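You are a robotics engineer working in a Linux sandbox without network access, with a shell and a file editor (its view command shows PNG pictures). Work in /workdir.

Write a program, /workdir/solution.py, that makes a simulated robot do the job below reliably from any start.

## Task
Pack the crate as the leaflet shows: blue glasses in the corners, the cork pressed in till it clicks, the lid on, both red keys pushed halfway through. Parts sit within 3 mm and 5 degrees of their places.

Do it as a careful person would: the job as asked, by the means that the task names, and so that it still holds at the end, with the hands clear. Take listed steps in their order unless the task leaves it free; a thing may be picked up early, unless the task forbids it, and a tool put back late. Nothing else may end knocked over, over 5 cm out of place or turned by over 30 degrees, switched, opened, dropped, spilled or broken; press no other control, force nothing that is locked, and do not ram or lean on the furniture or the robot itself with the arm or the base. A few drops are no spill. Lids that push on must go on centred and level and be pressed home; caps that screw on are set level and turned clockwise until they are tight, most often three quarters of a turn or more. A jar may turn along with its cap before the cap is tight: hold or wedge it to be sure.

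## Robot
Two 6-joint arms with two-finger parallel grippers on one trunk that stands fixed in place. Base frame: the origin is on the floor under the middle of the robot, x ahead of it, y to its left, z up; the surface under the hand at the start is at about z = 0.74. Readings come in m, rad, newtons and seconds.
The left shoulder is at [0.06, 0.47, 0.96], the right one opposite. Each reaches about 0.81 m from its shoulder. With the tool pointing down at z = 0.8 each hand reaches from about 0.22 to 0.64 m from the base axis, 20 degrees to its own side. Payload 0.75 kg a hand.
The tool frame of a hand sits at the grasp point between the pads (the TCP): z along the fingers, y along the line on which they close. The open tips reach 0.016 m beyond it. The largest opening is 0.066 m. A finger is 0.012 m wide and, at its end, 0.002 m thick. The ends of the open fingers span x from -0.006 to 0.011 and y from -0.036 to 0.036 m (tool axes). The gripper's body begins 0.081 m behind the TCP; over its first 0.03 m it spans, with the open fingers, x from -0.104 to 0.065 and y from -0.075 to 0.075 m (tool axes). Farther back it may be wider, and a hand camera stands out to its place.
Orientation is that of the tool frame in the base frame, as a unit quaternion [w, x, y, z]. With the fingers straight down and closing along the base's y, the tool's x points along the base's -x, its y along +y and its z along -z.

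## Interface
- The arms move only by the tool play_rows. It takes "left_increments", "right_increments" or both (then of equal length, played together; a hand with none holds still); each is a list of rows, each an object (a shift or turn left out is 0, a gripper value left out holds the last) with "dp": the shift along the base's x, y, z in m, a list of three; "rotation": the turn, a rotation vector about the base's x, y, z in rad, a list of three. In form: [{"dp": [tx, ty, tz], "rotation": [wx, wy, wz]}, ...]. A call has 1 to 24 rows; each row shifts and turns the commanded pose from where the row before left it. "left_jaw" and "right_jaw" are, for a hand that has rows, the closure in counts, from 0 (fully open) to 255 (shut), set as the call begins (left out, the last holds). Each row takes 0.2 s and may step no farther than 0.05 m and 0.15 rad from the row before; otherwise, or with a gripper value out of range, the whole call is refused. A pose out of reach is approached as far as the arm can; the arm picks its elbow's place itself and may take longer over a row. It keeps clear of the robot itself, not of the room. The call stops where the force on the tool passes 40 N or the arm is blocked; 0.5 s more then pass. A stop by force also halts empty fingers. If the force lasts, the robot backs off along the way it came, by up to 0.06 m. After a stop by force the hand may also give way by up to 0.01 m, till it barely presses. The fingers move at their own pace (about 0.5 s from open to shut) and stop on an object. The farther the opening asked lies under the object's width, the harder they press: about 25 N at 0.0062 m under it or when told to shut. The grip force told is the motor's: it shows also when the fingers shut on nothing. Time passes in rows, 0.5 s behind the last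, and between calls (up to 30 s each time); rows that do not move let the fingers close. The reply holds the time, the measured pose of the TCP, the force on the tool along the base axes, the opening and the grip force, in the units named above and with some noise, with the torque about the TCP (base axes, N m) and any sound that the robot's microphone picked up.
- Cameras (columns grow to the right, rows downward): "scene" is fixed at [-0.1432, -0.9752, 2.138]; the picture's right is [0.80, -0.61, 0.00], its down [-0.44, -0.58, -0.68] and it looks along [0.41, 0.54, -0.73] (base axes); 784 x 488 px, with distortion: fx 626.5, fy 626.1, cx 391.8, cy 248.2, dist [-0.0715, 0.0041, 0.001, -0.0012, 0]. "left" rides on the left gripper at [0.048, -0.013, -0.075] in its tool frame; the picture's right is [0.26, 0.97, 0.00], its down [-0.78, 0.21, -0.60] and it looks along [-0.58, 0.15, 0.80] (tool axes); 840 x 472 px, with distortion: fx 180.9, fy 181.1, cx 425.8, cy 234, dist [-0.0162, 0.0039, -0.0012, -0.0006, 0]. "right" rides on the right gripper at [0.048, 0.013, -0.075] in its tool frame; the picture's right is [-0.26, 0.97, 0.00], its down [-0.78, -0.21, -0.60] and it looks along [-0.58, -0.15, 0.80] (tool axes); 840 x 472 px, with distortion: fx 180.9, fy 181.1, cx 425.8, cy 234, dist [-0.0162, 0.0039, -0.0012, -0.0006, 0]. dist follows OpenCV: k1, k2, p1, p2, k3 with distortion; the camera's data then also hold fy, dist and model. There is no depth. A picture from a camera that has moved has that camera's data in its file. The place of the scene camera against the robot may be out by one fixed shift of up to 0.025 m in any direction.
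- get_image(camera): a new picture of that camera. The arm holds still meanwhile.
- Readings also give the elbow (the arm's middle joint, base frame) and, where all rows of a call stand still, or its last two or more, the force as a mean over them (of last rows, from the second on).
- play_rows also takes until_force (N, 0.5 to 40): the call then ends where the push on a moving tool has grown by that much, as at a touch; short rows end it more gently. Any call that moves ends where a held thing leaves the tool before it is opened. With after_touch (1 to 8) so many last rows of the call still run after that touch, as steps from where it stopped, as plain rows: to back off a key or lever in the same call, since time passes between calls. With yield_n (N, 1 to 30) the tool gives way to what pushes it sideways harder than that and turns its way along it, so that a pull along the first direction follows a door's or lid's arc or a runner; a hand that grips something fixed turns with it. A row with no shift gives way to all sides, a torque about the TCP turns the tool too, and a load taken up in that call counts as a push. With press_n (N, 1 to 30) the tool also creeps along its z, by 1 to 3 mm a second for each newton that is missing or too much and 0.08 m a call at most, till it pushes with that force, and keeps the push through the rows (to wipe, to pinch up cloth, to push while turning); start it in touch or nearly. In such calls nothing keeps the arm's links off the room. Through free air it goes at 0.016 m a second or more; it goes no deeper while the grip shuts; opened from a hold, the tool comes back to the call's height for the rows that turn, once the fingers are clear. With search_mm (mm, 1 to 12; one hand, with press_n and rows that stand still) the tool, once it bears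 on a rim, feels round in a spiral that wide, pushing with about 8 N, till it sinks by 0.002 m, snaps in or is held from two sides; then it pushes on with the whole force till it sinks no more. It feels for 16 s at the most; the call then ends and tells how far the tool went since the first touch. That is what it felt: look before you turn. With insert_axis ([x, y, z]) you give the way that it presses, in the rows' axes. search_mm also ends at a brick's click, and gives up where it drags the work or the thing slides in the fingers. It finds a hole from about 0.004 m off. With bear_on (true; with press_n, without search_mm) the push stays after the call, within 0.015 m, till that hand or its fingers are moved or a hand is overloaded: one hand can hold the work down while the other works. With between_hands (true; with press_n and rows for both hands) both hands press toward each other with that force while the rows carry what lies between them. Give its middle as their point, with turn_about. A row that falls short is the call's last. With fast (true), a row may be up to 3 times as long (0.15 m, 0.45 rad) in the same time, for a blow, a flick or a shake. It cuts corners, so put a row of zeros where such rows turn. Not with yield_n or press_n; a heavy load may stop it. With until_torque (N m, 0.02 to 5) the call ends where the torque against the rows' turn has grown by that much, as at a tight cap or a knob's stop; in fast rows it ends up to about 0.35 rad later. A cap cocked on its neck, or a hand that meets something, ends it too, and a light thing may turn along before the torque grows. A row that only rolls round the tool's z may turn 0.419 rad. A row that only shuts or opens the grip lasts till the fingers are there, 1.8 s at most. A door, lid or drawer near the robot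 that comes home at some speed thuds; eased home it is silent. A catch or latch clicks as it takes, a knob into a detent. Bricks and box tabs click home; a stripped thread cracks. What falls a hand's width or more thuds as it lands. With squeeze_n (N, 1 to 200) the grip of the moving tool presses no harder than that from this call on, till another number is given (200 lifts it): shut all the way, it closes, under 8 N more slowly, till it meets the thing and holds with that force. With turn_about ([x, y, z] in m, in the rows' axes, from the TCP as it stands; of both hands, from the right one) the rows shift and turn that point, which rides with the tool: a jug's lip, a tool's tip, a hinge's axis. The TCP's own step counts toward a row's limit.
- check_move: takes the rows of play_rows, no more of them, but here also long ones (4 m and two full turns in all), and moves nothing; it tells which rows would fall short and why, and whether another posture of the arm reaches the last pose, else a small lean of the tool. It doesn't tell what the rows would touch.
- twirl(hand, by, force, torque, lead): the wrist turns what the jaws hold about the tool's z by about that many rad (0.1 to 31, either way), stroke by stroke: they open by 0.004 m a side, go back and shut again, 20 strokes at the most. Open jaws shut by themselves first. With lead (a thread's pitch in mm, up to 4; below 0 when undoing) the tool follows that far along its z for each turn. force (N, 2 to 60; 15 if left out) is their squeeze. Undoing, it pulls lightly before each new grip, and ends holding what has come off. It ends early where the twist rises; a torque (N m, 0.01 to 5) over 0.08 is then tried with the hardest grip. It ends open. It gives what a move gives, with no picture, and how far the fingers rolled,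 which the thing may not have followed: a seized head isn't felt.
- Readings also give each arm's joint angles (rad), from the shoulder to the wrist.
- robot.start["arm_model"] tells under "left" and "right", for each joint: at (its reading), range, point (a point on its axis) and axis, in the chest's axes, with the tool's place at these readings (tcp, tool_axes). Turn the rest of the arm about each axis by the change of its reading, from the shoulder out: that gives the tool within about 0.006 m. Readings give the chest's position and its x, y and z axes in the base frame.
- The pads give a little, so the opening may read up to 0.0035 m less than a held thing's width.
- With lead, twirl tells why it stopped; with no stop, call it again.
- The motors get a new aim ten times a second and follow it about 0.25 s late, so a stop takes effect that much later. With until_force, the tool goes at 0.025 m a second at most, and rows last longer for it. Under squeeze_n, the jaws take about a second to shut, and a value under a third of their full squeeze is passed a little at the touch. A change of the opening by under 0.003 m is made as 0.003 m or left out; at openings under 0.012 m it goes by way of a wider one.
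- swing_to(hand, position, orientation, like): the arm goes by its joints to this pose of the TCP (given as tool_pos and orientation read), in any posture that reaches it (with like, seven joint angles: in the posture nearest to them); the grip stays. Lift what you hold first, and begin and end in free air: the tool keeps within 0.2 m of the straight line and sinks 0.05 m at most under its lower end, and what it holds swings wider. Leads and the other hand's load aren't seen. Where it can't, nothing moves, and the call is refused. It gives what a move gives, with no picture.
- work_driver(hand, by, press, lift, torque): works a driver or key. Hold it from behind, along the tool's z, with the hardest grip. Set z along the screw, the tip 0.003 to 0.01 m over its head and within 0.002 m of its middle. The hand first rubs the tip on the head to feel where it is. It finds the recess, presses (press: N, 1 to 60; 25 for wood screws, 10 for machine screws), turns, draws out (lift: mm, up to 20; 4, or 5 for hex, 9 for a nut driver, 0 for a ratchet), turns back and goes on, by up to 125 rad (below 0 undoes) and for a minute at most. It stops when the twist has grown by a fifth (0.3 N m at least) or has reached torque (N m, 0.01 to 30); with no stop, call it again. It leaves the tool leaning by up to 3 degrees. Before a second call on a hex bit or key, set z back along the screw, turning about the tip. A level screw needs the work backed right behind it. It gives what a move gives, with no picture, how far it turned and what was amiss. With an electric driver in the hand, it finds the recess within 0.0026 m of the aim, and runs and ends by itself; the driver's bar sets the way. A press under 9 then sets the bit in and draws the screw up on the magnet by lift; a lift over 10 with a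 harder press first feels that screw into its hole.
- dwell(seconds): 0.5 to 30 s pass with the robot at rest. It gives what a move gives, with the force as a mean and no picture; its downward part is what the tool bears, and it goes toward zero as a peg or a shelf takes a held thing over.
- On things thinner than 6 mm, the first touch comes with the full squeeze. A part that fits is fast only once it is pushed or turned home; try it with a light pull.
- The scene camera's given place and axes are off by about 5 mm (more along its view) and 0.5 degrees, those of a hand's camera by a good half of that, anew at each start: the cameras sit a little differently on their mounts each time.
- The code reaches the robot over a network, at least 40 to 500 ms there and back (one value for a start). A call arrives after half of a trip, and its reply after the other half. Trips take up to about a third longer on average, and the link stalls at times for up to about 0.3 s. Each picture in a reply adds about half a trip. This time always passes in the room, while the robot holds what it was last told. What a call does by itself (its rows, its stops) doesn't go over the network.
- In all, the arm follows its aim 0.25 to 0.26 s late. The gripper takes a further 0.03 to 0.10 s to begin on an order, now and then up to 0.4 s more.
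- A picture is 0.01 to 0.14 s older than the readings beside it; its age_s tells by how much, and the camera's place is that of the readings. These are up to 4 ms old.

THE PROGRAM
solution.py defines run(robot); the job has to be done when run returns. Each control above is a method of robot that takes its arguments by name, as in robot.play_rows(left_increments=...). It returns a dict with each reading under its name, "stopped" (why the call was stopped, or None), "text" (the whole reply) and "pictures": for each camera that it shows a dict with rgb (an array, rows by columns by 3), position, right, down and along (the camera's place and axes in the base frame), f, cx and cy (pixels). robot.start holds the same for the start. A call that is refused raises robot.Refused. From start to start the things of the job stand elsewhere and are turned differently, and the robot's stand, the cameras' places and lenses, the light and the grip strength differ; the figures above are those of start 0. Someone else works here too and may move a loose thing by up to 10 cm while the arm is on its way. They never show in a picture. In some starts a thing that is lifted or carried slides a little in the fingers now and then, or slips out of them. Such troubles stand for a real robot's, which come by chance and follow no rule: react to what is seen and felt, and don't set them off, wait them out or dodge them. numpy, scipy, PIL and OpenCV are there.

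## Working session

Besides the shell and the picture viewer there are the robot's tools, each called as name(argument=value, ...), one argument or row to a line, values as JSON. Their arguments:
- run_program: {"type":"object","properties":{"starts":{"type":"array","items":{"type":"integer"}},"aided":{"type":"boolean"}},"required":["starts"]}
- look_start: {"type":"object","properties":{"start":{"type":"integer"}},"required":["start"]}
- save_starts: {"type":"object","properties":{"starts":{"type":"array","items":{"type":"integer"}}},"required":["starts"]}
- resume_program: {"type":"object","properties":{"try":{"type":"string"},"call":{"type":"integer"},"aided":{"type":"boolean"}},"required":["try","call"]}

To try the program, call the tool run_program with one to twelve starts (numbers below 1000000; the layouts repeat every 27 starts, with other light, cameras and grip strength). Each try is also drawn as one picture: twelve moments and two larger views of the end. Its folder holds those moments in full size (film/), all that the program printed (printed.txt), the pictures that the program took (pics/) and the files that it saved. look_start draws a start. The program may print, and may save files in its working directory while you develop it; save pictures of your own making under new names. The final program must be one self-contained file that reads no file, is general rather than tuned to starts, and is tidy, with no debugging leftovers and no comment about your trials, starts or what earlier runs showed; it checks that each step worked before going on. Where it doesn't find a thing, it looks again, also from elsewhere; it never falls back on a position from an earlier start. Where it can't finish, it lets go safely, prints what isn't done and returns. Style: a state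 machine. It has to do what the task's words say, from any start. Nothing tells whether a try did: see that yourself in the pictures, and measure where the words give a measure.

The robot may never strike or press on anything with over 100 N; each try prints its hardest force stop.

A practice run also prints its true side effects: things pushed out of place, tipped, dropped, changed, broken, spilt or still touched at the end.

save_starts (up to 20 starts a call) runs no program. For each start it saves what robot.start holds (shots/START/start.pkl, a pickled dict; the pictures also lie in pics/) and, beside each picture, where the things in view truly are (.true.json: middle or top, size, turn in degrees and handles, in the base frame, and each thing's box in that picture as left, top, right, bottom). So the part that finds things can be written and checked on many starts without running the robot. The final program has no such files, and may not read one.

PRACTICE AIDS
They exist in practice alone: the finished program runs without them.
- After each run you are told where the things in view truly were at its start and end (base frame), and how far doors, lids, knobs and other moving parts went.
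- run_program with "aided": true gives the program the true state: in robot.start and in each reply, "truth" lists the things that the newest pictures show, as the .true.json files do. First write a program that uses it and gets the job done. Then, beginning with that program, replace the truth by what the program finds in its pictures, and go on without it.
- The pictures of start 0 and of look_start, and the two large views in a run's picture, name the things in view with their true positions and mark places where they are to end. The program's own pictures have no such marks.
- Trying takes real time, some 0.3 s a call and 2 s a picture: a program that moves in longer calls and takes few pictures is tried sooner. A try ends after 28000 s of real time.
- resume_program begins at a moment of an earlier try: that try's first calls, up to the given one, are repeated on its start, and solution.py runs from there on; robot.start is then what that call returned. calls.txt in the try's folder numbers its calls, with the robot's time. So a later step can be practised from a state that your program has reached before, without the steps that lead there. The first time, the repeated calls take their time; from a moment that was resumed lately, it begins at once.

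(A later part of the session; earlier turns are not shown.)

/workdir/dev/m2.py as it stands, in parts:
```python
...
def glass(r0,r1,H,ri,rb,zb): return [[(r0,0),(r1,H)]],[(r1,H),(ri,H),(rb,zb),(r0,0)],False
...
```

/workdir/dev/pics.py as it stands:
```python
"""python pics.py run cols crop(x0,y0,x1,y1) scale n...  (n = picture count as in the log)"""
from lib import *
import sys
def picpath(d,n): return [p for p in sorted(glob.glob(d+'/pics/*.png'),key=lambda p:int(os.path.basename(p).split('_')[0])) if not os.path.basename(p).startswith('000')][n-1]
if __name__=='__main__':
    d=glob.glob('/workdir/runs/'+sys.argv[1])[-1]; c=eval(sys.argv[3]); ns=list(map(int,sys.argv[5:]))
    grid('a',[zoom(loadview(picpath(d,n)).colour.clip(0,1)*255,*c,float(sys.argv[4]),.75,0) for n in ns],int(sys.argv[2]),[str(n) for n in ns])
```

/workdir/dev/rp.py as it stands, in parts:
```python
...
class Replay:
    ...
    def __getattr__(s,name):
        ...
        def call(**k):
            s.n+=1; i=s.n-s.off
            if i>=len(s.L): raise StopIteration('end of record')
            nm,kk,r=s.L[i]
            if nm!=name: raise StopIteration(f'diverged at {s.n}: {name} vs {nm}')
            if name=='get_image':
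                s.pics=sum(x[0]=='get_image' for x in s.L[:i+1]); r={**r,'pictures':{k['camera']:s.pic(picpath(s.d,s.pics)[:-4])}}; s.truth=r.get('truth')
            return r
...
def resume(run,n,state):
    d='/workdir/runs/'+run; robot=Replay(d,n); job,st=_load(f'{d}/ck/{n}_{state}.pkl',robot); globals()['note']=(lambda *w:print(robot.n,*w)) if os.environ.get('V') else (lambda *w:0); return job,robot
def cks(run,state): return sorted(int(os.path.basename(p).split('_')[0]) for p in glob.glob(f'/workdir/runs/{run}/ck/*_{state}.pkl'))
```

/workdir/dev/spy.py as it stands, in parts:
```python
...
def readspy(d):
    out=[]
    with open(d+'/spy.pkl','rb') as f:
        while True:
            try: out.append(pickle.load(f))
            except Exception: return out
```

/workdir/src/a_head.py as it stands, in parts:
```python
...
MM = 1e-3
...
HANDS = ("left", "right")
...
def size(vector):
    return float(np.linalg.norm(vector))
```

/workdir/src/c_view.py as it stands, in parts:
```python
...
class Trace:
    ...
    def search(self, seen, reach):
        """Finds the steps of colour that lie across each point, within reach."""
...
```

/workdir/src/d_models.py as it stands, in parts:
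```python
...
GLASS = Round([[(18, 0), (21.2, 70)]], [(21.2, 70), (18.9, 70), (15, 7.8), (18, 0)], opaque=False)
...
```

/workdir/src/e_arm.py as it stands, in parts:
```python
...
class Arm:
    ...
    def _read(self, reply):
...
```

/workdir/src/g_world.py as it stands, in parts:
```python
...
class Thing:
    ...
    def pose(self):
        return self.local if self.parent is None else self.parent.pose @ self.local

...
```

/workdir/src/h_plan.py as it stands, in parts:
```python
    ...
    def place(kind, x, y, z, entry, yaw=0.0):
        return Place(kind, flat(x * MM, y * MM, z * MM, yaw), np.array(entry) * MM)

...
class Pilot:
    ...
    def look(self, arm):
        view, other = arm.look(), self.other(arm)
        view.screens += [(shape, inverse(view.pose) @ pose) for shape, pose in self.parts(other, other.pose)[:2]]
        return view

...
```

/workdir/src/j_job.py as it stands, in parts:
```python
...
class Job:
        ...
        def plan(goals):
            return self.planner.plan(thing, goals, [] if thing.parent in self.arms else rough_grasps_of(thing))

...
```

```bash
cd /workdir && f=runs/019_start87/log.txt; awk '$1>=760 && $1<=830' $f | grep -v "refind\|compare\|not done" | cut -c1-170 | head -40; sed -n '783,787p' runs/019_start87/calls.txt | cut -c1-200; cd dev; cat > c10.py <<'EOF'
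from rp import *
np.set_printoptions(precision=3,suppress=True,linewidth=200)
L=readspy('/workdir/runs/019_start87')
for i in range(780,789):
    nm,k,r=L[i]; print(i,nm,list(k),len(k.get('right_increments',k.get('left_increments',[]))))
    if 'right_tool_pos' in r: print('   R',np.array(r['right_tool_pos']),np.array(r['right_joint angles']),r['right_force'],r['right_elbow'],'\n   L',np.array(r['left_tool_pos']),r['left_force'],r['left_elbow'],r['stopped'])
EOF
python c10.py
```

```text
 761 172 1389   seated [-1.7 -0.2 0.6 -1.1 -0.3 -0.2] [-1.3 -4.9 -1.1] 38.4
 764 173 1392   check0 orange glass True [0.4 1.2 -0.4 0.1 0.3 -0.0]
 764 173 1392   check orange glass True [0.4 1.0 -0.7 -0.3 0.3 -0.0]
 764 173 1392   TRUE card divider [-27.0 0.0 29.0] yaw 0.0 tilt 0 crate [4.8 1.8 -0.2]
 771 175 1408   check0 blue glass True [-1.1 -0.6 -0.8 -0.5 0.9 -0.0]
 771 175 1408   check blue glass True [-0.9 -0.5 -0.6 -0.2 0.3 -0.0]
 771 175 1408   check0 blue glass True [-0.7 -1.0 -1.1 -0.8 0.3 0.0]
 771 175 1408   check blue glass True [-0.5 -0.6 -0.5 -0.1 0.1 -0.0]
 771 175 1408   check0 blue glass True [-0.3 1.6 -0.7 0.1 1.1 0.0]
 771 175 1408   check blue glass True [-0.1 1.5 -0.5 -0.1 0.2 -0.0]
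 771 175 1408   check0 blue glass True [0.4 1.5 -0.7 1.0 0.1 -0.0]
 771 175 1408   check blue glass True [0.4 0.8 -0.4 -0.1 0.1 -0.0]
 771 175 1408   check0 orange glass True [0.3 1.5 -0.9 0.8 0.5 0.0]
 771 175 1408   check orange glass True [0.4 0.6 -0.5 -0.4 0.0 -0.0]
 771 175 1408   check0 orange glass True [-0.4 0.7 -2.4 -0.4 1.5 0.0]
 771 175 1408   check orange glass True [-0.6 0.7 -0.5 -0.1 0.2 0.0]
 771 175 1408   check0 orange glass True [-0.6 0.7 -0.3 0.0 1.8 0.0]
 771 175 1408   check orange glass True [-0.0 0.6 -0.4 -0.0 0.5 -0.0]
 771 175 1408   check0 orange glass True [-0.8 1.4 -0.3 -0.1 1.2 -0.0]
 771 175 1408   check orange glass True [-0.2 1.6 -0.3 0.1 0.1 -0.0]
 771 175 1408   check0 corked flask True [0.3 -1.2 0.6 0.1 -0.1 0.0]
 771 175 1408   check corked flask True [0.3 -1.3 -0.3 -0.0 0.1 0.0]
 771 175 1408 take lid right 5.3 [767.9 -273.9 754.5] lean 48 stretch 0.582 to [313.5 2.6 821.0]
 775 176 1425   track lid 0.72 tint 0.96 121 [-2.2 -0.4 0.9] [0.7 -0.3 0.5]
 777 177 1428   track lid 0.67 tint 0.87 410 [-0.0 1.8 0.8] [-0.7 0.4 -0.9]
 782 177 1436   shut [-0.7 -0.8 -0.7 0.3 0.0 -0.4] opening 19.6 [-6.6 -1.8 1.5]
 783 177 1438   short right 13 True [755.7 -271.9 786.3]
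 784 177 1440 trouble: the right arm was stopped: stopped in row 6 (right hand): the arm was blocked; the commanded pose is now the measured one
 785 177 1442 trouble: the right arm was stopped: stopped in row 9 (right hand): the arm was blocked; the commanded pose is now the measured one
 786 177 1445   short right 14 True [725.6 -278.7 930.2]
 788 177 1448   short right 14 True [723.3 -279.8 932.3]
 789 177 1453   short right 9 True [431.0 -450.7 970.9]
 797 181 1467   track crate 0.7 tint 0.92 575 [-0.1 -0.4 0.7] [0.3 -0.1 -0.2]
 797 181 1467   track rack 0.76 tint 0.97 1406 [-2.2 0.2 3.3] [0.9 1.2 -0.1]
 797 181 1467   track key 0.79 0.7 tint 1.0 33 [-0.1 0.2 0.8] [-1.2 0.4 -0.9]
 797 181 1467   track key 0.77 0.69 tint 1.0 57 [-0.3 -0.9 1.7] [0.5 -0.3 -0.5]
 800 181 1479   short right 12 True [304.3 -0.3 907.2]
 801 181 1483   watcher True [448.3 186.5 891.0] [0.1 -0.2 -1.0]
 812 185 1494   brink [-0.4 0.3 -1.2 0.7 0.2 0.0] [0.1 -2.3 -2.3]
 820 187 1502   probe [0.7 -0.0 0.5 -0.1 0.8 -0.4] [0.0 -0.8 0.1]
783 1437.7 s play_rows
784 1439.7 s play_rows
785 1442.2 s play_rows
786 1444.7 s play_rows
787 1446.4 s play_rows
780 play_rows ['right_increments'] 3
   R [ 0.755 -0.266  0.781] [ 0.353  1.173  0.     0.782 -0.649  0.415  0.874] [1.0, 0.6, 0.8] [0.341, -0.3663, 1.0209] 
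   L [0.383 0.448 0.98 ] [1.8, -0.4, -1.5] [0.072, 0.4702, 1.2661] None
781 play_rows ['right_increments'] 3
   R [ 0.754 -0.266  0.779] [ 0.354  1.176  0.     0.777 -0.635  0.424  0.862] [0.7, -0.4, 1.6] [0.341, -0.366, 1.02] 
   L [0.383 0.448 0.98 ] [2.9, -0.9, 0.0] [0.071, 0.4699, 1.266] None
782 play_rows ['right_increments', 'right_jaw'] 4
   R [ 0.754 -0.265  0.779] [ 0.353  1.176  0.     0.775 -0.614  0.424  0.836] [-6.6, -1.8, 1.5] [0.341, -0.366, 1.02] 
   L [0.383 0.448 0.98 ] [1.8, 0.5, 0.0] [0.071, 0.4699, 1.266] None
783 play_rows ['right_increments'] 7
   R [ 0.75  -0.266  0.792] [ 0.354  1.133  0.     0.806 -0.581  0.454  0.801] [5.3, 2.5, -5.2] [0.339, -0.367, 1.033] 
   L [0.383 0.448 0.98 ] [1.1, 0.4, -0.7] [0.071, 0.4699, 1.266] None
784 play_rows ['right_increments'] 8
   R [ 0.74  -0.271  0.813] [ 0.354  1.08   0.     0.796 -0.454  0.593  0.654] [3.1, 1.1, -2.4] [0.3351, -0.368, 1.049] 
   L [0.383 0.448 0.98 ] [0.3, -0.8, 0.8] [0.071, 0.4699, 1.266] stopped in row 6 (right hand): the arm was blocked; the commanded pose is now the measured one
785 play_rows ['right_increments'] 10
   R [ 0.731 -0.273  0.843] [ 0.354  1.045  0.     0.724 -0.354  0.773  0.525] [3.0, 0.7, -1.8] [0.3309, -0.3699, 1.059] 
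   L [0.383 0.448 0.98 ] [1.1, -0.4, -0.1] [0.071, 0.4699, 1.266] stopped in row 9 (right hand): the arm was blocked; the commanded pose is now the measured one
786 play_rows ['right_increments'] 9
   R [ 0.722 -0.276  0.936] [ 0.354  0.93   0.     0.632 -0.288  0.984  0.426] [2.5, 1.0, -3.4] [0.319, -0.3741, 1.0921] 
   L [0.383 0.448 0.98 ] [0.1, 0.7, 0.8] [0.071, 0.4699, 1.266] None
787 play_rows ['left_increments', 'left_jaw'] 4
   R [ 0.722 -0.276  0.937] [ 0.354  0.929  0.     0.632 -0.288  0.984  0.426] [2.2, 0.6, -3.1] [0.319, -0.3741, 1.0921] 
   L [0.383 0.448 0.98 ] [0.8, 1.5, 1.3] [0.071, 0.4699, 1.266] None
788 play_rows ['right_increments'] 4
   R [ 0.72  -0.277  0.938] [ 0.354  0.939  0.     0.6   -0.281  1.026  0.414] [-8.2, -3.0, -3.0] [0.3199, -0.3739, 1.0891] 
   L [0.383 0.448 0.98 ] [1.3, 0.1, -0.7] [0.071, 0.4699, 1.266] None
```

```bash
cd /workdir && f=runs/019_start66/log.txt; grep -n "found\|take" $f | cut -c1-130 | head -30; awk '$1>=935 && $1<=1000' $f | grep -v "refind\|not done" | cut -c1-200 | head -30; f=runs/019_start64/log.txt; grep -n "found\|take key" $f | cut -c1-130
```

```text
16:  38  17   96 found lid 0.73 0.93 [727.2 -173.8 755.1] 0
17:  38  17   96 found blue glass 0.67 0.89 [538.7 -91.9 779.2] 0
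18:  38  17   96 found blue glass 0.66 0.88 [535.6 -157.9 777.6] 0
19:  38  17   96 found blue glass 0.61 0.93 [532.1 -223.2 779.2] 1
20:  38  17   96 found blue glass 0.59 0.88 [528.7 -289.1 779.2] 0
21:  38  17   96 found orange glass 0.69 0.87 [469.7 -154.7 777.3] 0
22:  38  17   96 found orange glass 0.69 0.79 [473.3 -88.1 777.8] 0
23:  38  17   96 found orange glass 0.61 0.96 [466.1 -221.3 777.0] 0
24:  38  17   96 found orange glass 0.58 0.95 [462.6 -287.3 777.3] 0
25:  38  17   96 found flask 0.66 0.88 [427.6 483.4 775.2] 14
26:  38  17   96 found key 0.8 0.91 [602.0 87.1 749.7] 1
27:  38  17   96 found key 0.77 0.99 [422.7 323.0 754.1] 17
28:  38  17   96 take crate left 0.3 [460.9 72.0 797.8] lean 5 stretch 0.495 to [315.0 0.0 740.0]
50:  85  32  221 take divider with its slots up left 0.2 [531.1 367.9 768.4] lean 1 stretch 0.475 to [343.7 0.8 747.4]
65: 121  42  310 take divider with its slots up left 0.2 [564.8 365.0 769.4] lean 1 stretch 0.508 to [290.4 -0.3 747.5]
80: 161  52  386 take divider with its slots down left 8.3 [598.8 361.9 769.1] lean 30 stretch 0.539 to [318.9 -27.0 747.5]
95: 200  62  460 take divider with its slots down left 8.8 [635.7 359.1 769.8] lean 31 stretch 0.576 to [318.4 28.8 747.5]
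110: 243  72  543 take flask left 2.1 [430.6 484.9 773.6] lean 15 stretch 0.359 to [319.0 1.7 747.5]
206: 413 130 1003 found cork 0.71 0.99 [459.8 407.8 758.8] 3
207: 413 130 1003 take cork left 1.5 [459.8 407.8 758.8] lean 9 stretch 0.413 to [319.2 -0.6 795.3]
223: 445 138 1073 take corked flask left 0.1 [320.6 -2.0 782.4] lean 0 stretch 0.539 to [319.5 0.7 747.5]
239: 490 148 1152 take blue glass right 1.8 [540.3 -92.4 776.8] lean 20 stretch 0.567 to [373.7 55.4 747.5]
254: 525 155 1218 take blue glass right 1.1 [536.9 -158.7 776.7] lean 20 stretch 0.55 to [264.5 53.6 747.5]
269: 553 162 1271 take blue glass right 1.1 [534.3 -226.5 775.4] lean 11 stretch 0.53 to [372.9 -54.9 747.5]
284: 583 169 1331 take blue glass right 1.2 [531.0 -294.5 775.0] lean 10 stretch 0.5 to [262.3 -54.8 747.5]
299: 616 176 1395 take orange glass right 4.8 [475.0 -88.3 779.0] lean 21 stretch 0.523 to [317.8 54.6 747.5]
314: 643 183 1443 take orange glass right 8.1 [313.8 51.2 783.2] lean 20 stretch 0.568 to [319.3 54.0 747.5]
316: 648 184 1455 take orange glass right 9.9 [310.0 50.9 781.6] lean 21 stretch 0.563 to [319.3 54.0 747.5]
323: 673 190 1515 found orange glass 0.64 0.53 [312.2 49.3 784.1] 1
324: 673 190 1515 take orange glass right 7.0 [312.2 49.3 784.1] lean 21 stretch 0.564 to [318.5 55.0 748.3]
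 938 256 2030   compare 68/236 82/106 74/192 79/169 [0.4 0.7 0.6 -0.4 -0.1 -0.0] [0.9 0.3 -0.1 -0.4 -0.3 -0.4] [1.1 -0.7 -1.2 -0.1 -0.2 -0.2]
 938 256 2030   check0 lid True [-0.3 0.1 0.6 0.0 0.3 0.4]
 938 256 2030   check lid True [-0.3 0.1 0.6 0.0 0.3 0.4]
 938 256 2030   TRUE crate lid [0.0 0.0 99.0] yaw 0.0 tilt 0 crate [-0.7 -4.2 -0.4]
 938 256 2030 take key left 3.6 [605.1 87.0 747.2] lean 20 stretch 0.58 to [320.6 -96.7 837.0]
 943 257 2044   track key 0.84 0.64 tint 0.99 48 [1.0 -1.0 0.2] [0.6 -1.4 0.3]
 945 258 2048   track key 0.77 0.53 tint 0.97 129 [-0.0 0.4 -0.3] [-0.7 -0.2 -0.1]
 950 258 2057   shut [-0.8 -0.9 -1.3 0.1 0.4 0.4] opening 10.9 [-3.5 2.7 1.0]
 955 258 2072   watcher True [165.6 -156.8 889.5] [0.5 -0.4 -0.8]
 957 260 2072   compare 82/40 42/194 71/21 80/150 [0.3 0.1 0.5 0.0 3.9 -0.1] [-1.5 -0.4 -0.7 0.2 -0.4 0.0] [-1.3 0.0 -0.8 0.4 -0.2 -0.2]
 960 262 2076   compare 77/40 31/217 61/30 82/142 [-0.3 0.1 0.5 -0.0 -0.0 -0.0] [-0.3 0.3 -0.8 0.1 -0.2 0.1] [0.0 0.8 -0.9 0.4 -0.1 -0.1]
 960 262 2076 trouble: the crate is not where it was
 968 264 2097   track crate 0.7 tint 0.96 518 [-1.2 2.6 0.0] [-0.5 0.2 0.1]
 972 264 2116   watcher True [163.3 -153.5 888.5] [0.5 -0.4 -0.8]
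 974 266 2116   compare 79/41 64/210 0/0 39/145 [0.6 -0.2 -1.1 0.2 0.6 -0.0] [0.6 1.3 -0.5 0.6 -0.2 0.4] [0.9 -0.2 -1.5 0.2 0.1 -0.0]
 977 268 2120   compare 80/40 66/220 61/29 42/135 [-0.2 0.0 0.2 -0.1 -0.1 -0.1] [0.5 -0.1 -0.3 0.2 0.1 -0.1] [0.1 0.4 -0.3 0.3 -0.0 0.5]
 981 268 2127   brink [0.5 0.7 0.4 -0.3 -0.6 0.2] [-0.9 1.3 0.0]
 984 270 2130   compare 80/36 65/191 55/18 42/123 [0.4 -0.1 -0.6 0.3 -0.0 0.0] [0.3 0.5 -0.2 0.2 0.2 0.1] [1.9 -0.9 -1.1 -0.0 0.1 -0.8]
 984 270 2130   probe [-0.6 -0.3 1.3 -0.3 -0.6 0.0] [-3.0 4.8 0.0]
 987 272 2133   compare 79/28 82/94 52/14 43/121 [-0.2 0.1 0.8 0.2 0.8 -0.0] [-0.8 -1.6 -0.6 0.2 -0.2 0.1] [-0.3 -0.7 -1.0 0.4 -0.2 -0.1]
 987 272 2133   pushed [0.6 1.1 0.5 0.4 0.5 -0.3] [-2.7 4.8 0.1]
 987 272 2133   seated [0.6 1.1 0.5 0.4 0.5 -0.3] [-2.7 4.8 0.1] 10.9
 991 274 2139   compare 83/57 42/145 48/28 75/129 [-0.1 -1.2 -0.8 0.1 -0.0 -0.3] [-0.0 -4.1 -0.7 -0.2 -0.3 -0.2] [-0.9 0.5 -1.1 0.1 -0.2 0.4]
 991 274 2139   check0 key True [0.5 3.5 -0.5 0.4 0.3 -0.1]
 991 274 2139   check key True [0.5 3.5 -0.5 0.4 0.3 -0.1]
 991 274 2139   TRUE red lid key [0.0 -95.0 98.0] yaw 0.0 tilt 0 crate [-2.0 -4.9 0.1]
 991 274 2139 take key right 2.9 [320.6 -93.9 836.5] lean 0 stretch 0.488 to [320.1 -97.4 837.0]
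 997 275 2156   track key 0.76 tint 0.91 62 [-1.5 0.9 0.5] [-0.3 -2.3 -0.3]
 999 276 2158   track key 0.76 tint 0.92 135 [0.0 -0.2 0.4] [-0.5 -2.1 0.0]
16:  39  17   87 found lid 0.81 0.97 [762.5 -311.8 754.5] 0
17:  39  17   87 found blue glass 0.63 0.8 [587.8 -298.8 777.7] 0
18:  39  17   87 found blue glass 0.62 0.93 [587.9 -232.6 777.9] 0
19:  39  17   87 found blue glass 0.6 0.72 [587.5 -364.9 778.3] 0
20:  39  17   87 found blue glass 0.53 0.83 [587.1 -430.5 777.7] 1
21:  39  17   87 found orange glass 0.58 0.86 [522.1 -232.0 777.7] 1
22:  39  17   87 found orange glass 0.56 0.86 [521.6 -364.7 778.9] 1
23:  39  17   87 found orange glass 0.53 0.87 [520.4 -430.7 778.4] 1
24:  39  17   87 found flask 0.48 0.82 [469.8 289.6 778.5] 2
25:  39  17   87 found key 0.68 0.96 [591.4 72.7 744.2] 90
26:  39  17   87 found cork 0.68 0.99 [387.5 246.4 749.2] 2
49:  88  32  210 found orange glass 0.58 0.89 [521.9 -298.5 777.9] 1
391: 780 195 1372 take key left 21.1 [590.8 72.6 744.6] lean 25 stretch 0.578 to [330.0 260.0 746.0]
398: 803 198 1440 take key left 10.3 [329.2 260.1 745.3] lean 20 stretch 0.416 to [330.0 260.0 749.6]
400: 807 199 1452 take key left 10.3 [329.2 260.4 745.3] lean 20 stretch 0.416 to [330.0 260.0 749.6]
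407: 831 202 1491 take key left 3.5 [331.0 260.5 746.9] lean 10 stretch 0.399 to [316.8 -97.3 837.0]
439: 973 254 1787 found key 0.73 0.89 [649.7 360.7 745.4] 100
440: 973 254 1787 take key left 9.2 [649.7 360.7 745.4] lean 40 stretch 0.564 to [330.0 260.0 749.6]
442: 977 255 1804 take key left 5.2 [649.2 360.2 747.1] lean 10 stretch 0.543 to [318.3 92.0 837.4]
```

```bash
cd /workdir && f=runs/019_start66/log.txt; awk '$1>=413 && $1<=740' $f | grep -v "refind\|not done\|compare\|track\|check0" | cut -c1-200 | head -70; cd dev; python pics.py 019_start66 2 0,0,840,472 0.9 79 80 261 262
```

```text
 413 130 1003 found cork 0.71 0.99 [459.8 407.8 758.8] 3
 413 130 1003 take cork left 1.5 [459.8 407.8 758.8] lean 9 stretch 0.413 to [319.2 -0.6 795.3]
 423 132 1031   shut [-0.3 1.2 0.2 -0.2 0.2 0.2] opening 23.9 [0.6 0.0 0.4]
 427 132 1047   watcher True [393.5 -151.0 889.8] [-0.2 0.6 -0.8]
 437 136 1060   brink [0.6 0.6 -3.8 0.4 -0.6 -0.1] [-0.1 0.1 1.1]
 440 136 1064   probe [-0.1 -1.1 0.9 -0.0 -0.3 0.2] [0.5 0.1 3.4]
 441 136 1068   pressed 9 [-0.3 -0.1 1.6 0.1 -0.2 -0.1] [-1.5 1.0 2.7] snap
 441 136 1068   seated [-0.1 -0.0 1.6 0.1 -0.2 -0.1] [-1.5 1.0 2.7] 23.9
 445 138 1073   check corked flask True [1.1 -2.6 0.3 -0.1 0.1 0.0]
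 445 138 1073   TRUE green flask [1.0 -2.0 37.0] yaw -23.0 tilt 0 crate [-1.5 0.7 0.3]
 445 138 1073 take corked flask left 0.1 [320.6 -2.0 782.4] lean 0 stretch 0.539 to [319.5 0.7 747.5]
 458 140 1100   shut [-0.6 0.8 -0.1 -0.4 0.3 0.3] opening 23.5 [1.1 -2.3 8.2]
 463 140 1115   watcher True [392.7 -147.2 888.6] [-0.2 0.6 -0.8]
 471 144 1126   brink [-0.7 -0.2 0.6 0.2 -0.1 -0.2] [-1.6 2.0 -0.2]
 475 144 1132   probe [-0.1 1.3 1.0 0.4 -0.2 -0.2] [-1.2 3.0 -0.2]
 486 146 1148   seated [0.7 -0.4 0.9 0.0 0.2 0.2] [-1.2 1.8 8.7] 23.5
 490 148 1152   check corked flask True [0.5 -0.8 0.5 -0.1 0.2 0.0]
 490 148 1152   TRUE green flask [1.0 0.0 37.0] yaw -23.0 tilt 0 crate [-2.0 0.1 0.3]
 490 148 1152 take blue glass right 1.8 [540.3 -92.4 776.8] lean 20 stretch 0.567 to [373.7 55.4 747.5]
 504 150 1184   shut [1.0 0.6 0.8 0.2 -0.1 0.1] opening 39.9 [-2.7 -4.0 0.8]
 508 150 1193   watcher False [388.5 452.2 981.1] [0.2 0.0 -1.0]
 519 152 1211   seated [0.6 0.4 -0.9 -0.9 0.1 -0.1] [0.6 0.4 -0.1] 39.9
 520 153 1211   PROBE held True [0.4 1.7 -0.4 -0.8 0.4 0.0] tool [-0.7 -0.7] [-0.7 0.7]
 522 154 1213   PROBE open True [0.6 1.7 -0.5 -0.2 0.2 0.0] tool [-0.7 -0.7] [-0.7 0.7]
 525 155 1218   check blue glass True [0.4 1.7 0.1 -0.1 0.5 0.0]
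 525 155 1218   TRUE blue cordial glass [56.0 58.0 43.0] yaw 42.0 tilt 0 crate [-1.2 -1.1 0.3]
 525 155 1218 take blue glass right 1.1 [536.9 -158.7 776.7] lean 20 stretch 0.55 to [264.5 53.6 747.5]
 536 157 1239   shut [-0.9 -0.3 0.8 -0.4 0.3 0.4] opening 39.5 [0.9 0.3 5.9]
 540 157 1252   watcher False [388.5 452.2 981.1] [0.2 0.0 -1.0]
 547 159 1263   seated [0.6 -0.7 0.2 0.1 -0.3 0.2] [1.3 0.9 0.8] 38.9
 548 160 1263   PROBE held True [-1.3 0.4 0.5 -0.1 -0.5 0.0] tool [0.7 -0.7] [-0.7 -0.7]
 550 161 1266   PROBE open True [-1.3 0.2 -0.6 -0.1 -0.6 0.0] tool [0.7 -0.7] [-0.7 -0.7]
 553 162 1271   check blue glass True [-1.5 -0.0 0.2 0.3 -0.2 -0.0]
 553 162 1271   TRUE blue cordial glass [-57.0 56.0 43.0] yaw -22.0 tilt 0 crate [-3.5 -0.3 0.4]
 553 162 1271 take blue glass right 1.1 [534.3 -226.5 775.4] lean 11 stretch 0.53 to [372.9 -54.9 747.5]
 566 164 1298   shut [-0.7 0.1 0.0 -0.1 0.2 0.3] opening 39.7 [-0.4 0.1 2.8]
 570 164 1312   watcher False [388.5 452.2 981.1] [0.2 0.0 -1.0]
 577 166 1323   seated [1.5 -0.5 0.7 0.3 -0.5 0.1] [0.1 -0.2 0.1] 39.7
 578 167 1323   PROBE held True [-0.4 0.5 0.7 0.2 -0.4 0.0] tool [0.7 -0.7] [-0.7 -0.7]
 580 168 1326   PROBE open True [-0.5 0.3 0.0 -0.1 -0.5 -0.0] tool [0.7 -0.7] [-0.7 -0.7]
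 583 169 1331   check blue glass True [-1.0 0.7 -0.1 -0.1 -0.3 0.0]
 583 169 1331   TRUE blue cordial glass [54.0 -54.0 43.0] yaw -3.0 tilt 0 crate [-3.9 0.4 0.2]
 583 169 1331 take blue glass right 1.2 [531.0 -294.5 775.0] lean 10 stretch 0.5 to [262.3 -54.8 747.5]
 595 171 1356   shut [-0.8 1.1 -0.4 -0.2 -0.5 -0.0] opening 39.7 [0.4 0.8 4.9]
 600 171 1371   watcher False [388.5 452.2 981.1] [0.2 0.0 -1.0]
 610 173 1387   seated [1.1 -0.2 -0.3 0.5 -0.4 -0.2] [-0.6 -0.8 9.2] 39.7
 611 174 1387   PROBE held True [-1.1 0.7 0.2 0.0 -0.3 0.0] tool [0.7 -0.7] [-0.7 -0.7]
 613 175 1390   PROBE open True [-1.0 0.9 0.0 -0.2 -0.2 -0.0] tool [0.7 -0.7] [-0.7 -0.7]
 616 176 1395   check blue glass True [-1.1 0.9 0.4 -0.1 -0.0 0.0]
 616 176 1395   TRUE blue cordial glass [-56.0 -54.0 43.0] yaw -2.0 tilt 0 crate [-3.0 -0.4 0.1]
 616 176 1395 take orange glass right 4.8 [475.0 -88.3 779.0] lean 21 stretch 0.523 to [317.8 54.6 747.5]
 626 178 1414   shut [-0.1 -0.9 0.8 0.0 0.4 0.1] opening 38.9 [1.0 0.5 5.2]
 629 178 1423   watcher False [388.5 452.2 981.1] [0.2 0.0 -1.0]
 637 180 1436   seated [-0.3 -1.7 0.4 0.7 0.4 0.1] [0.7 1.7 -0.3] 38.9
 638 181 1436   PROBE held True [-0.7 -0.8 0.5 0.9 0.9 0.0] tool [-0.7 -0.7] [-0.7 0.7]
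 640 182 1439   PROBE open True [-3.0 -3.8 -1.4 0.3 -1.7 0.0] tool [-0.7 -0.7] [-0.7 0.7]
 643 183 1443   check orange glass True [-5.5 -2.8 0.7 0.1 0.5 -0.0]
 643 183 1443   TRUE orange cordial glass [-7.0 51.0 43.0] yaw -47.0 tilt 0 crate [-1.5 -1.0 0.2]
 643 183 1443 take orange glass right 8.1 [313.8 51.2 783.2] lean 20 stretch 0.568 to [319.3 54.0 747.5]
 648 184 1455 take orange glass right 9.9 [310.0 50.9 781.6] lean 21 stretch 0.563 to [319.3 54.0 747.5]
 657 186 1472   shut [0.1 0.4 1.2 0.2 0.6 0.1] opening 40.5 [1.2 0.5 7.5]
 659 186 1477 trouble: the right arm was stopped: stopped in row 5 (right hand): the held thing left the tool; the commanded pose is now the measured one
 673 190 1515 found orange glass 0.64 0.53 [312.2 49.3 784.1] 1
 673 190 1515 take orange glass right 7.0 [312.2 49.3 784.1] lean 21 stretch 0.564 to [318.5 55.0 748.3]
 678 192 1526 take orange glass right 10.6 [311.1 50.1 781.7] lean 20 stretch 0.564 to [318.5 55.0 748.3]
 688 194 1543   shut [-1.2 -0.1 -0.7 0.2 0.5 -0.2] opening 39.3 [-2.0 -2.5 0.1]
 693 194 1556   watcher False [389.3 451.0 979.7] [0.2 -0.0 -1.0]
 700 196 1567   seated [-0.0 -1.8 0.7 -0.1 0.1 0.2] [0.3 0.0 0.1] 39.3
 701 197 1567   PROBE held True [-3.8 -2.1 2.2 -0.3 2.5 -0.0] tool [-0.7 -0.7] [-0.7 0.7]
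 703 198 1570   PROBE open True [-2.6 -4.1 -1.5 0.3 -2.0 -0.0] tool [-0.7 -0.7] [-0.7 0.7]
```

View /workdir/v/a.png

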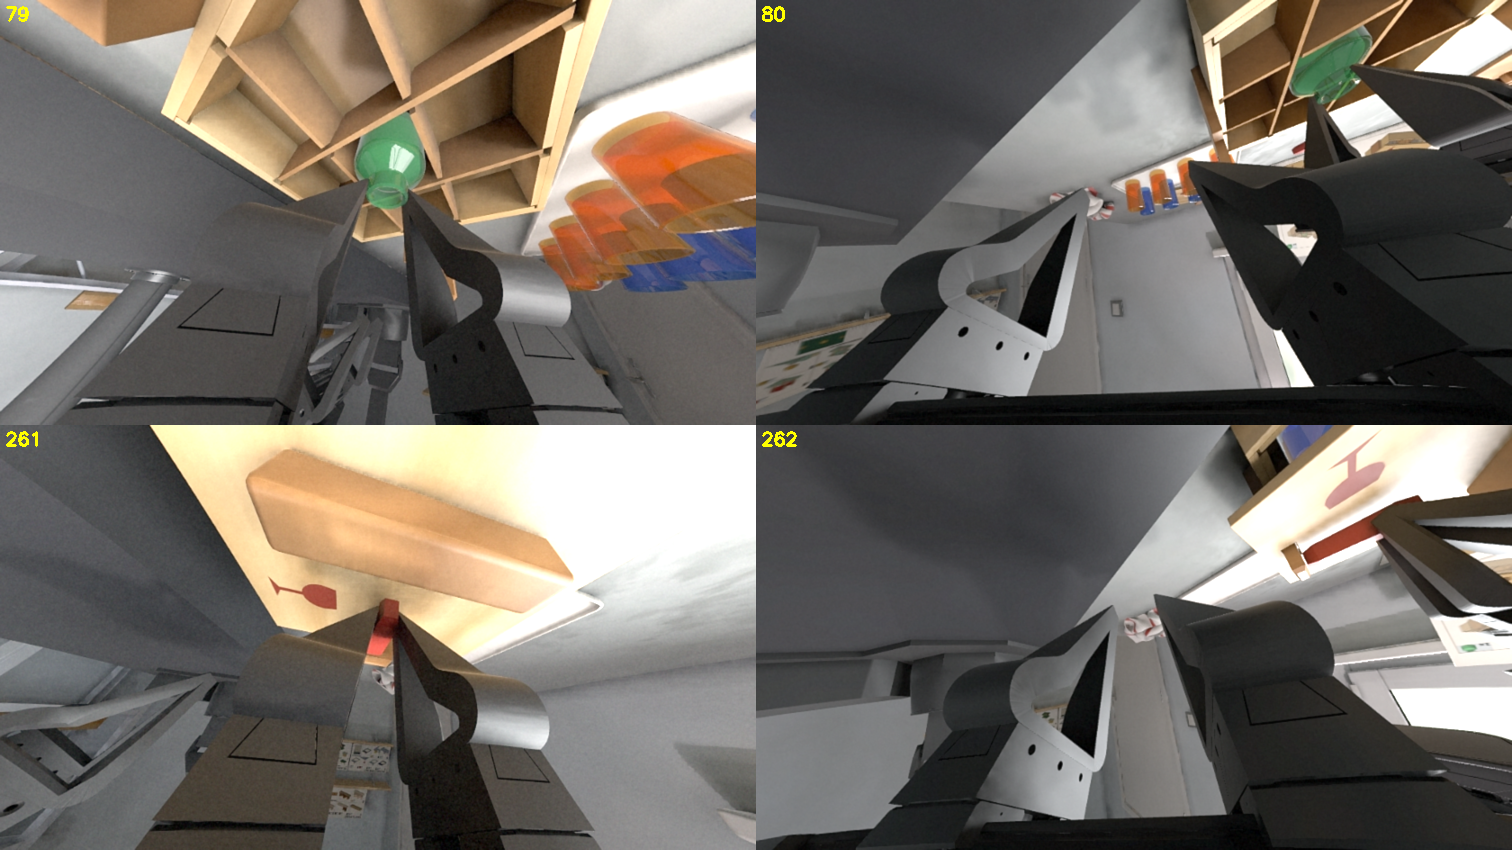

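```bash
cd /workdir/dev && cat > g7.py <<'EOF'
import re,glob,numpy as np
np.set_printoptions(precision=1,suppress=True,linewidth=200,formatter={'float':lambda x:'%5.1f'%x})
vec=lambda s:np.array(s.split(),float)
for f in sorted(glob.glob('/workdir/runs/019*/log.txt')):
    cur={}; print(f.split('/')[-2])
    for l in open(f):
        b=re.findall(r'\[([^\]]*)\]',l)
        if ' take ' in l: cur={'k':l.split()[4],'arm':re.search('left|right',l).group(0)[0],'lean':re.search(r'lean (\d+)',l).group(1)}
        elif ' seated ' in l: cur['s']=vec(b[0]); cur['f']=vec(b[1])
        elif 'PROBE held' in l: cur['h']=vec(b[0]); cur['R']=np.array([vec(b[1]),vec(b[2])]); cur['n']=l.split()[:2]
        elif 'PROBE open' in l: cur['o']=vec(b[0])
        elif ' check ' in l and 'c' not in cur: cur['c']=vec(b[0])
        elif 'TRUE' in l and 'o' in cur and 'c' in cur:
            t=vec(b[0])[:2]; t=t-np.round(t/55)*55; R=cur['R']; T=lambda v:R@v[:2]
            ok='glass' in l
            print(' ',*cur['n'],cur['k'][:3],cur['arm'],cur['lean'].rjust(2),'seat',T(cur['s']),'held',T(cur['h']),'%4.1f'%cur['h'][2],'open',T(cur['o']),'%4.1f'%cur['o'][2],'chk',T(cur['c']),'true',T(t) if ok else '','Fz',cur['f'][2]); cur={}
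EOF
python g7.py
```

```text
019_start54
  357 98 blu r 20 seat [ -0.6   0.2] held [ -0.5   1.3]  1.0 open [ -0.4   1.4] -0.4 chk [ -1.1   1.3] true [ -1.4   1.4] Fz 0.0
  383 105 blu r 20 seat [  0.2  -1.1] held [ -0.6   2.0]  1.0 open [ -0.8   1.8] -0.6 chk [ -1.3   1.8] true [ -1.3   2.7] Fz 0.4
  416 112 blu l  0 seat [  0.0   0.8] held [ -0.3   1.1] -0.6 open [ -0.4   1.0] -0.6 chk [ -0.3   1.3] true [  0.8   0.8] Fz 8.7
  452 119 blu r 11 seat [  1.3  -2.1] held [  0.5   0.8]  0.6 open [  0.6   0.9]  0.5 chk [  0.1   1.0] true [ -0.6   0.8] Fz 3.2
  481 126 blu r 11 seat [  1.3  -2.0] held [  0.6   1.0]  0.7 open [  0.5   0.9] -0.0 chk [  0.2   1.1] true [ -0.1   1.5] Fz 0.2
  509 133 ora r 20 seat [  0.1  -1.7] held [  0.5  -0.6]  0.2 open [  0.7  -0.6]  0.0 chk [  0.5  -0.7] true [  0.5  -0.8] Fz 0.6
  540 140 ora r  9 seat [ -0.3  -1.9] held [  1.3  -1.3] -0.0 open [ -0.3  -1.9] -0.6 chk [  1.3  -1.2] true [  0.7  -0.8] Fz 4.6
  568 147 ora r 20 seat [ -0.3  -1.0] held [ -2.2  -0.9]  0.8 open [ -2.2  -0.9]  0.0 chk [ -2.2  -0.8] true [ -2.8  -1.4] Fz 2.6
  627 160 ora l 20 seat [ -0.3  -1.3] held [ -0.0  -1.3]  0.1 open [ -0.1  -1.2] -0.0 chk [ -1.2  -0.9] true [ -0.7  -0.7] Fz 0.7
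  657 167 ora r  9 seat [  0.4  -1.3] held [  1.1  -0.2]  0.1 open [  1.2  -0.1]  0.1 chk [  0.8  -0.0] true  Fz -0.7
019_start55
019_start56
  331 87 blu r 20 seat [ -0.8   0.4] held [ -0.3   0.1]  0.6 open [ -1.4   0.1] -0.3 chk [  2.5  -0.6] true [  1.5  -1.3] Fz 10.7
  360 94 blu l 10 seat [ -0.7  -0.1] held [ -0.9  -1.0]  0.7 open [ -0.9  -0.9] -0.2 chk [ -1.1  -0.7] true [ -0.6  -0.8] Fz 0.5
  391 101 blu r 20 seat [ -0.8  -0.1] held [ -2.4  -2.2] -0.7 open [ -0.7   1.7] -1.0 chk [  1.1   0.6] true [  1.3   0.1] Fz 0.4
  421 108 blu r 10 seat [ -1.7   0.8] held [  1.4   1.4] -0.1 open [  1.4   1.4] -0.0 chk [  1.1   1.5] true [  0.7   2.1] Fz 0.3
  453 115 blu r 10 seat [ -2.7  -1.0] held [ -2.7  -1.9] -0.8 open [ -2.4  -1.8] -0.6 chk [ -0.3   0.1] true [ -0.7  -0.7] Fz 10.9
  479 122 ora r 20 seat [ -1.9  -0.9] held [ -1.5  -1.1] -0.0 open [ -1.5  -1.1] -0.1 chk [ -2.4  -1.3] true [ -2.8  -1.4] Fz 0.3
  534 132 ora r 20 seat [ -1.6  -0.2] held [ -0.8  -0.6]  0.5 open [ -0.8  -0.5] -0.0 chk [ -1.6  -0.8] true [ -2.1  -0.7] Fz 1.1
  565 139 ora r 10 seat [  0.6   0.1] held [  2.1   0.0]  0.0 open [  2.3  -0.1] -0.2 chk [  1.1  -0.2] true [  0.7  -0.7] Fz 0.9
  592 146 ora r 21 seat [  0.0  -0.1] held [ -0.4   1.1]  0.0 open [ -0.7   0.4] -0.2 chk [ -1.0   0.3] true [ -0.7   0.7] Fz 3.1
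  622 153 ora r 12 seat [  0.1  -0.1] held [  0.1  -1.7] -1.1 open [ -1.0  -2.9] -4.1 chk [  1.9   0.7] true  Fz 0.6
  656 160 ora l  0 seat [  0.5   1.3] held [ -0.0   0.4] -0.7 open [  0.2   0.4] -0.8 chk [  0.4   0.3] true  Fz 4.9
019_start64
  374 101 blu r 20 seat [  0.0  -0.7] held [ -1.0  -1.3] -0.1 open [ -1.0  -1.3] -0.5 chk [ -1.7  -1.3] true [ -0.7  -0.7] Fz 0.3
  404 108 blu l  0 seat [  0.1  -0.6] held [ -0.2  -0.8] -0.2 open [ -0.5  -0.9] -0.4 chk [ -0.3  -0.7] true [ -1.0  -1.0] Fz 7.6
  434 115 blu r 20 seat [  0.2   0.5] held [ -1.0  -1.2] -0.1 open [ -1.2  -1.2] -0.3 chk [ -1.6  -1.3] true [ -2.1  -0.7] Fz 3.0
  464 122 blu l  0 seat [  0.1   0.5] held [  0.1   0.9]  0.6 open [ -0.4   1.4] -0.6 chk [ -0.4   1.3] true [ -1.0   1.8] Fz -0.3
  494 129 blu r  9 seat [  1.0   1.8] held [ -0.4  -0.3] -0.0 open [ -0.5  -0.3] -0.1 chk [ -0.8  -0.3] true [ -1.4   0.0] Fz 2.0
  523 136 blu r  9 seat [  1.7   1.3] held [  0.3  -0.6]  0.2 open [  0.4  -0.7] -0.2 chk [  0.0  -0.6] true [  0.0   0.0] Fz 0.3
  550 143 ora r 19 seat [  2.0   1.7] held [  3.2   3.4]  1.5 open [ -0.3   1.1] -0.9 chk [  2.4   3.1] true [  3.5   3.5] Fz 0.7
  605 153 ora l 20 seat [  0.0   0.0] held [  0.7  -0.3]  0.7 open [  0.8  -0.4]  0.3 chk [ -0.3  -0.1] true [  0.0   0.0] Fz 0.3
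  636 160 ora r  9 seat [  0.4   0.5] held [ -1.0  -0.0] -0.5 open [ -1.0  -0.0] -0.5 chk [ -1.7  -0.0] true [ -0.9   0.5] Fz 5.0
  664 167 ora r 21 seat [  2.0  -0.0] held [  2.7  -0.4]  0.2 open [  2.5  -0.4]  0.1 chk [  1.8  -0.6] true [  1.4  -1.4] Fz 5.4
  696 174 ora l 20 seat [ -0.4  -0.4] held [  0.3  -0.2]  0.9 open [  0.3  -0.5]  0.4 chk [ -0.6   0.1] true [ -0.7  -0.7] Fz 6.7
  727 181 ora r  9 seat [  1.2   0.1] held [ -0.4  -1.4]  0.6 open [ -0.5  -1.5]  0.4 chk [ -0.8  -1.6] true  Fz 7.8
019_start66
  520 153 blu r 20 seat [ -0.7  -0.1] held [ -1.5   0.9] -0.4 open [ -1.6   0.8] -0.5 chk [ -1.5   0.9] true [ -2.8   1.4] Fz -0.1
  548 160 blu r 20 seat [  0.9   0.1] held [ -1.2   0.6]  0.5 open [ -1.1   0.8] -0.6 chk [ -1.0   1.0] true [ -2.1   0.7] Fz 0.8
  578 167 blu r 11 seat [  1.4  -0.7] held [ -0.6  -0.1]  0.7 open [ -0.6   0.1]  0.0 chk [ -1.2   0.2] true [ -1.4   0.0] Fz 0.1
  611 174 blu r 10 seat [  0.9  -0.6] held [ -1.3   0.3]  0.2 open [ -1.3   0.1]  0.0 chk [ -1.4   0.1] true [ -1.4   0.0] Fz 9.2
  638 181 ora r 21 seat [  1.4  -1.0] held [  1.0  -0.1]  0.5 open [  4.8  -0.6] -1.4 chk [  5.8   1.9] true [  7.7   2.1] Fz -0.3
  701 197 ora r 20 seat [  1.3  -1.3] held [  4.1   1.2]  2.2 open [  4.7  -1.0] -1.5 chk [  5.8   1.5] true [  7.7   0.7] Fz 0.1
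  730 205 ora r 20 seat [ -1.3  -1.1] held [ -1.2   0.1]  0.3 open [  1.3  -1.3] -1.0 chk [  3.9   1.0] true [  3.5   0.7] Fz -0.3
  766 214 ora l  1 seat [  0.0  -0.6] held [  0.1  -0.1]  0.2 open [  0.4  -0.1] -0.5 chk [  0.0   0.1] true [ -1.0   0.0] Fz 1.4
  795 221 ora r 10 seat [ -2.0  -1.8] held [  1.3   1.4]  0.7 open [  0.8   1.5] -0.4 chk [  1.0   1.3] true [  1.4   0.0] Fz -0.4
  825 228 ora r 20 seat [ -2.7  -1.5] held [ -2.9  -2.1]  0.9 open [ -3.0  -2.2] -0.7 chk [ -2.9  -2.0] true [ -2.8  -2.8] Fz 0.0
  855 235 ora l 20 seat [  0.7  -0.1] held [  0.7   0.3]  0.1 open [  0.5   0.5] -0.4 chk [  1.0   0.4] true [  0.0   0.0] Fz 0.9
  890 242 ora r 10 seat [ -0.7  -1.3] held [ -0.9  -0.5] -0.3 open [ -0.7  -0.6] -0.2 chk [ -0.6  -0.6] true [ -0.7  -0.7] Fz 2.9
019_start67
019_start71
019_start78
  411 102 blu r 20 seat [  0.6  -0.1] held [ -0.3  -1.0] -0.0 open [ -0.3  -1.0] -0.2 chk [ -0.8  -1.2] true [ -1.4  -1.4] Fz 0.0
  439 109 blu r 20 seat [  0.3   0.3] held [  0.1  -1.3] -0.2 open [  0.0  -1.4] -0.4 chk [ -0.4  -1.3] true [ -0.7  -2.1] Fz 1.9
  465 116 blu r 10 seat [  0.4   1.2] held [  0.8   0.4] -0.2 open [  1.0   0.6] -0.1 chk [  0.4   0.7] true [  0.7   0.7] Fz 3.1
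  497 123 blu r 10 seat [ -0.6   0.3] held [ -0.2  -1.3]  0.1 open [ -0.1  -1.3] -0.1 chk [ -0.5  -1.5] true [ -0.6  -2.1] Fz 8.9
  524 130 ora r 21 seat [  0.6   1.8] held [  0.8  -0.3] -0.1 open [  0.6  -0.3] -0.4 chk [  0.4  -0.3] true [  0.7  -0.7] Fz 0.7
  551 137 ora r 11 seat [ -0.4   1.5] held [ -0.1   1.2]  0.1 open [ -0.1   1.0] -0.4 chk [ -0.6   1.0] true [ -0.7   0.7] Fz -0.1
  581 144 ora r 21 seat [ -0.3   0.6] held [  0.1   0.8]  0.0 open [  0.4   0.9] -0.1 chk [ -0.2   0.9] true [ -0.7   0.7] Fz 6.0
  609 151 ora r 10 seat [  0.1   0.2] held [  0.5  -0.1]  0.7 open [  0.6   0.1]  0.1 chk [ -0.1   0.1] true  Fz 0.1
019_start84
  343 91 blu r 20 seat [ -0.3  -0.1] held [ -1.7  -0.3]  0.1 open [ -1.8  -0.2] -0.4 chk [ -2.1  -0.3] true [ -2.1  -0.7] Fz -1.3
  377 98 blu l  0 seat [ -0.5   0.1] held [ -0.6   0.4] -0.3 open [ -0.3   0.2] -0.4 chk [ -0.7   0.5] true [ -1.0   0.0] Fz -0.1
  407 105 blu r 20 seat [  1.1   0.3] held [ -1.1  -0.6]  0.0 open [ -1.2  -0.6] -0.3 chk [ -1.5  -0.6] true [ -2.1  -0.7] Fz 0.3
  450 116 blu r 11 seat [  1.1   0.1] held [ -1.1  -1.3] -0.3 open [ -0.7  -1.3] -0.1 chk [ -1.0  -1.1] true [ -1.4   0.0] Fz 2.7
  476 123 blu r  9 seat [  1.7   0.3] held [ -0.8  -0.8]  0.6 open [ -0.6  -0.8] -0.0 chk [ -0.7  -0.8] true [ -1.4   0.0] Fz -0.1
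  506 130 ora r 20 seat [  1.6   0.3] held [  0.6   0.4]  0.6 open [  0.3   0.5] -0.4 chk [ -0.1   0.5] true [  0.0   0.0] Fz 6.0
  533 137 ora r  0 seat [  2.0   0.2] held [  1.9  -1.4] -0.4 open [  1.5  -1.5] -0.8 chk [  2.0  -0.6] true [  1.9  -1.3] Fz 1.5
  564 144 ora r 20 seat [  1.4   1.4] held [ -1.6   0.7]  0.0 open [ -0.9   0.9] -0.4 chk [ -1.2   0.8] true [ -0.2   1.0] Fz 0.6
  593 151 ora r 19 seat [  1.6   1.2] held [  4.4  -0.3]  1.2 open [  4.3  -0.7] -0.3 chk [  3.8  -0.3] true [  4.2  -1.4] Fz 0.7
  629 160 ora l 20 seat [  0.5  -0.9] held [  1.0  -0.9]  0.2 open [  1.0  -0.3]  0.2 chk [  0.6  -0.1] true [  0.7  -0.7] Fz 0.8
  661 167 ora r 10 seat [  0.6   0.8] held [ -0.4   0.1]  0.7 open [ -0.5   0.1] -0.1 chk [ -0.6   0.2] true  Fz 1.6
019_start87
019_start88
  650 178 blu r 21 seat [  0.1   0.7] held [  0.6   2.0]  0.3 open [ -2.7  -1.2] -0.5 chk [ -0.3   1.7] true [ -0.7   2.1] Fz -0.3
  676 185 blu r 21 seat [ -0.4  -0.4] held [ -1.1   2.0]  0.6 open [ -1.3   1.8] -0.0 chk [ -1.1   2.1] true [ -1.4   2.8] Fz -0.9
  710 193 blu l  1 seat [ -0.5   0.1] held [  0.1   0.3] -0.7 open [  1.4  -1.0] -0.5 chk [  0.8  -0.5] true [  0.0   0.0] Fz 10.4
  739 200 blu r 11 seat [  0.6  -1.1] held [  0.4   1.1]  0.2 open [ -0.0   1.1] -0.2 chk [ -0.3   1.0] true [  0.0   0.0] Fz 0.3
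  771 207 blu r  9 seat [  0.5  -2.0] held [  3.2  -0.7]  0.9 open [  3.2  -0.7] -0.1 chk [  3.2  -0.7] true [  3.4  -0.8] Fz 0.2
  802 214 blu l 10 seat [  0.3   0.6] held [  1.4   1.4]  0.2 open [  1.4   1.3] -0.1 chk [  0.5   1.7] true [  0.7   2.1] Fz 0.9
  833 221 ora r 19 seat [ -0.7  -1.7] held [ -0.8  -0.9]  0.9 open [ -0.6  -0.9]  0.4 chk [ -1.0  -1.0] true [ -2.1  -2.1] Fz 0.2
  863 228 ora r 10 seat [ -0.7  -1.4] held [  1.1  -0.7] -0.3 open [  1.0  -0.7] -0.4 chk [ -0.0  -1.0] true [  0.0  -1.4] Fz 8.3
  892 235 ora r 20 seat [ -0.1  -0.3] held [ -1.4  -0.6]  0.4 open [ -1.3  -0.4]  0.1 chk [ -1.4  -0.4] true  Fz 3.4
  924 243 ora r 11 seat [ -0.6  -0.9] held [ -0.6   1.4]  0.4 open [ -0.5   1.5]  0.1 chk [ -0.8   1.4] true [ -1.9   1.3] Fz 2.3
```

```bash
cd /workdir/dev && cat > g8.py <<'EOF'
# collect glass placements: views in carry / lower / (probe), poses, truth
from rp import *
import re,sys
out=[]
for d in sorted(glob.glob('/workdir/runs/019_*')):
    run=os.path.basename(d); lines=open(d+'/log.txt').read().split('\n')
    for n in cks(run,'carry'):
        job,robot=resume(run,n,'carry'); th=job.plan.thing; arm=job.plan.arm
        if th.shape is not GLASS: continue
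        nxt=[l for l in lines if l and l.split()[0].isdigit() and int(l.split()[0])>n and ('TRUE' in l or 'trouble' in l)]
        if not nxt or 'glass [' not in nxt[0]: continue
        t=np.array(re.search(r'\[([^\]]*)\]',nxt[0]).group(1).split(),float)[:2]*MM
        if size(t-job.plan.place.pose[:2,3])>0.012: continue
        end=int(nxt[0].split()[0]); L=robot.L; i=n-robot.off+1; shots=[]; rel=None
        while robot.n<end:
            nm,k,r=L[i]; i+=1
            if nm=='get_image':
                v=job.pilot.look(job.arms[HANDS.index(k['camera'])]); shots.append((picpath(d,robot.pics),v.joints,v.opening,rel is None))
            else:
                robot.n+=1
                if rel is None and arm.hand+'_jaw' in k: rel=arm.joints.copy()
                for a in job.arms:
                    if a.hand+'_tool_pos' in r: a._read(r)
        out.append((run,n,t,shots,rel))
print(len(out),[len(o[3]) for o in out]); pickle.dump(out,open('/tmp/glass.pkl','wb'))
EOF
time python g8.py
```

```text
97 [5, 5, 5, 5, 5, 5, 5, 5, 5, 3, 3, 3, 3, 3, 3, 3, 3, 3, 3, 5, 5, 5, 5, 5, 5, 5, 5, 5, 5, 5, 5, 5, 5, 5, 5, 5, 5, 5, 5, 5, 5, 5, 5, 5, 5, 5, 5, 5, 5, 5, 5, 3, 3, 3, 3, 3, 3, 3, 3, 3, 3, 5, 5, 5, 5, 5, 5, 5, 5, 5, 5, 5, 5, 5, 5, 5, 5, 5, 3, 3, 3, 3, 3, 3, 3, 3, 3, 3, 5, 5, 5, 5, 5, 5, 5, 5, 5]
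real	1m7.923s
user	1m5.347s
sys	0m1.200s
```

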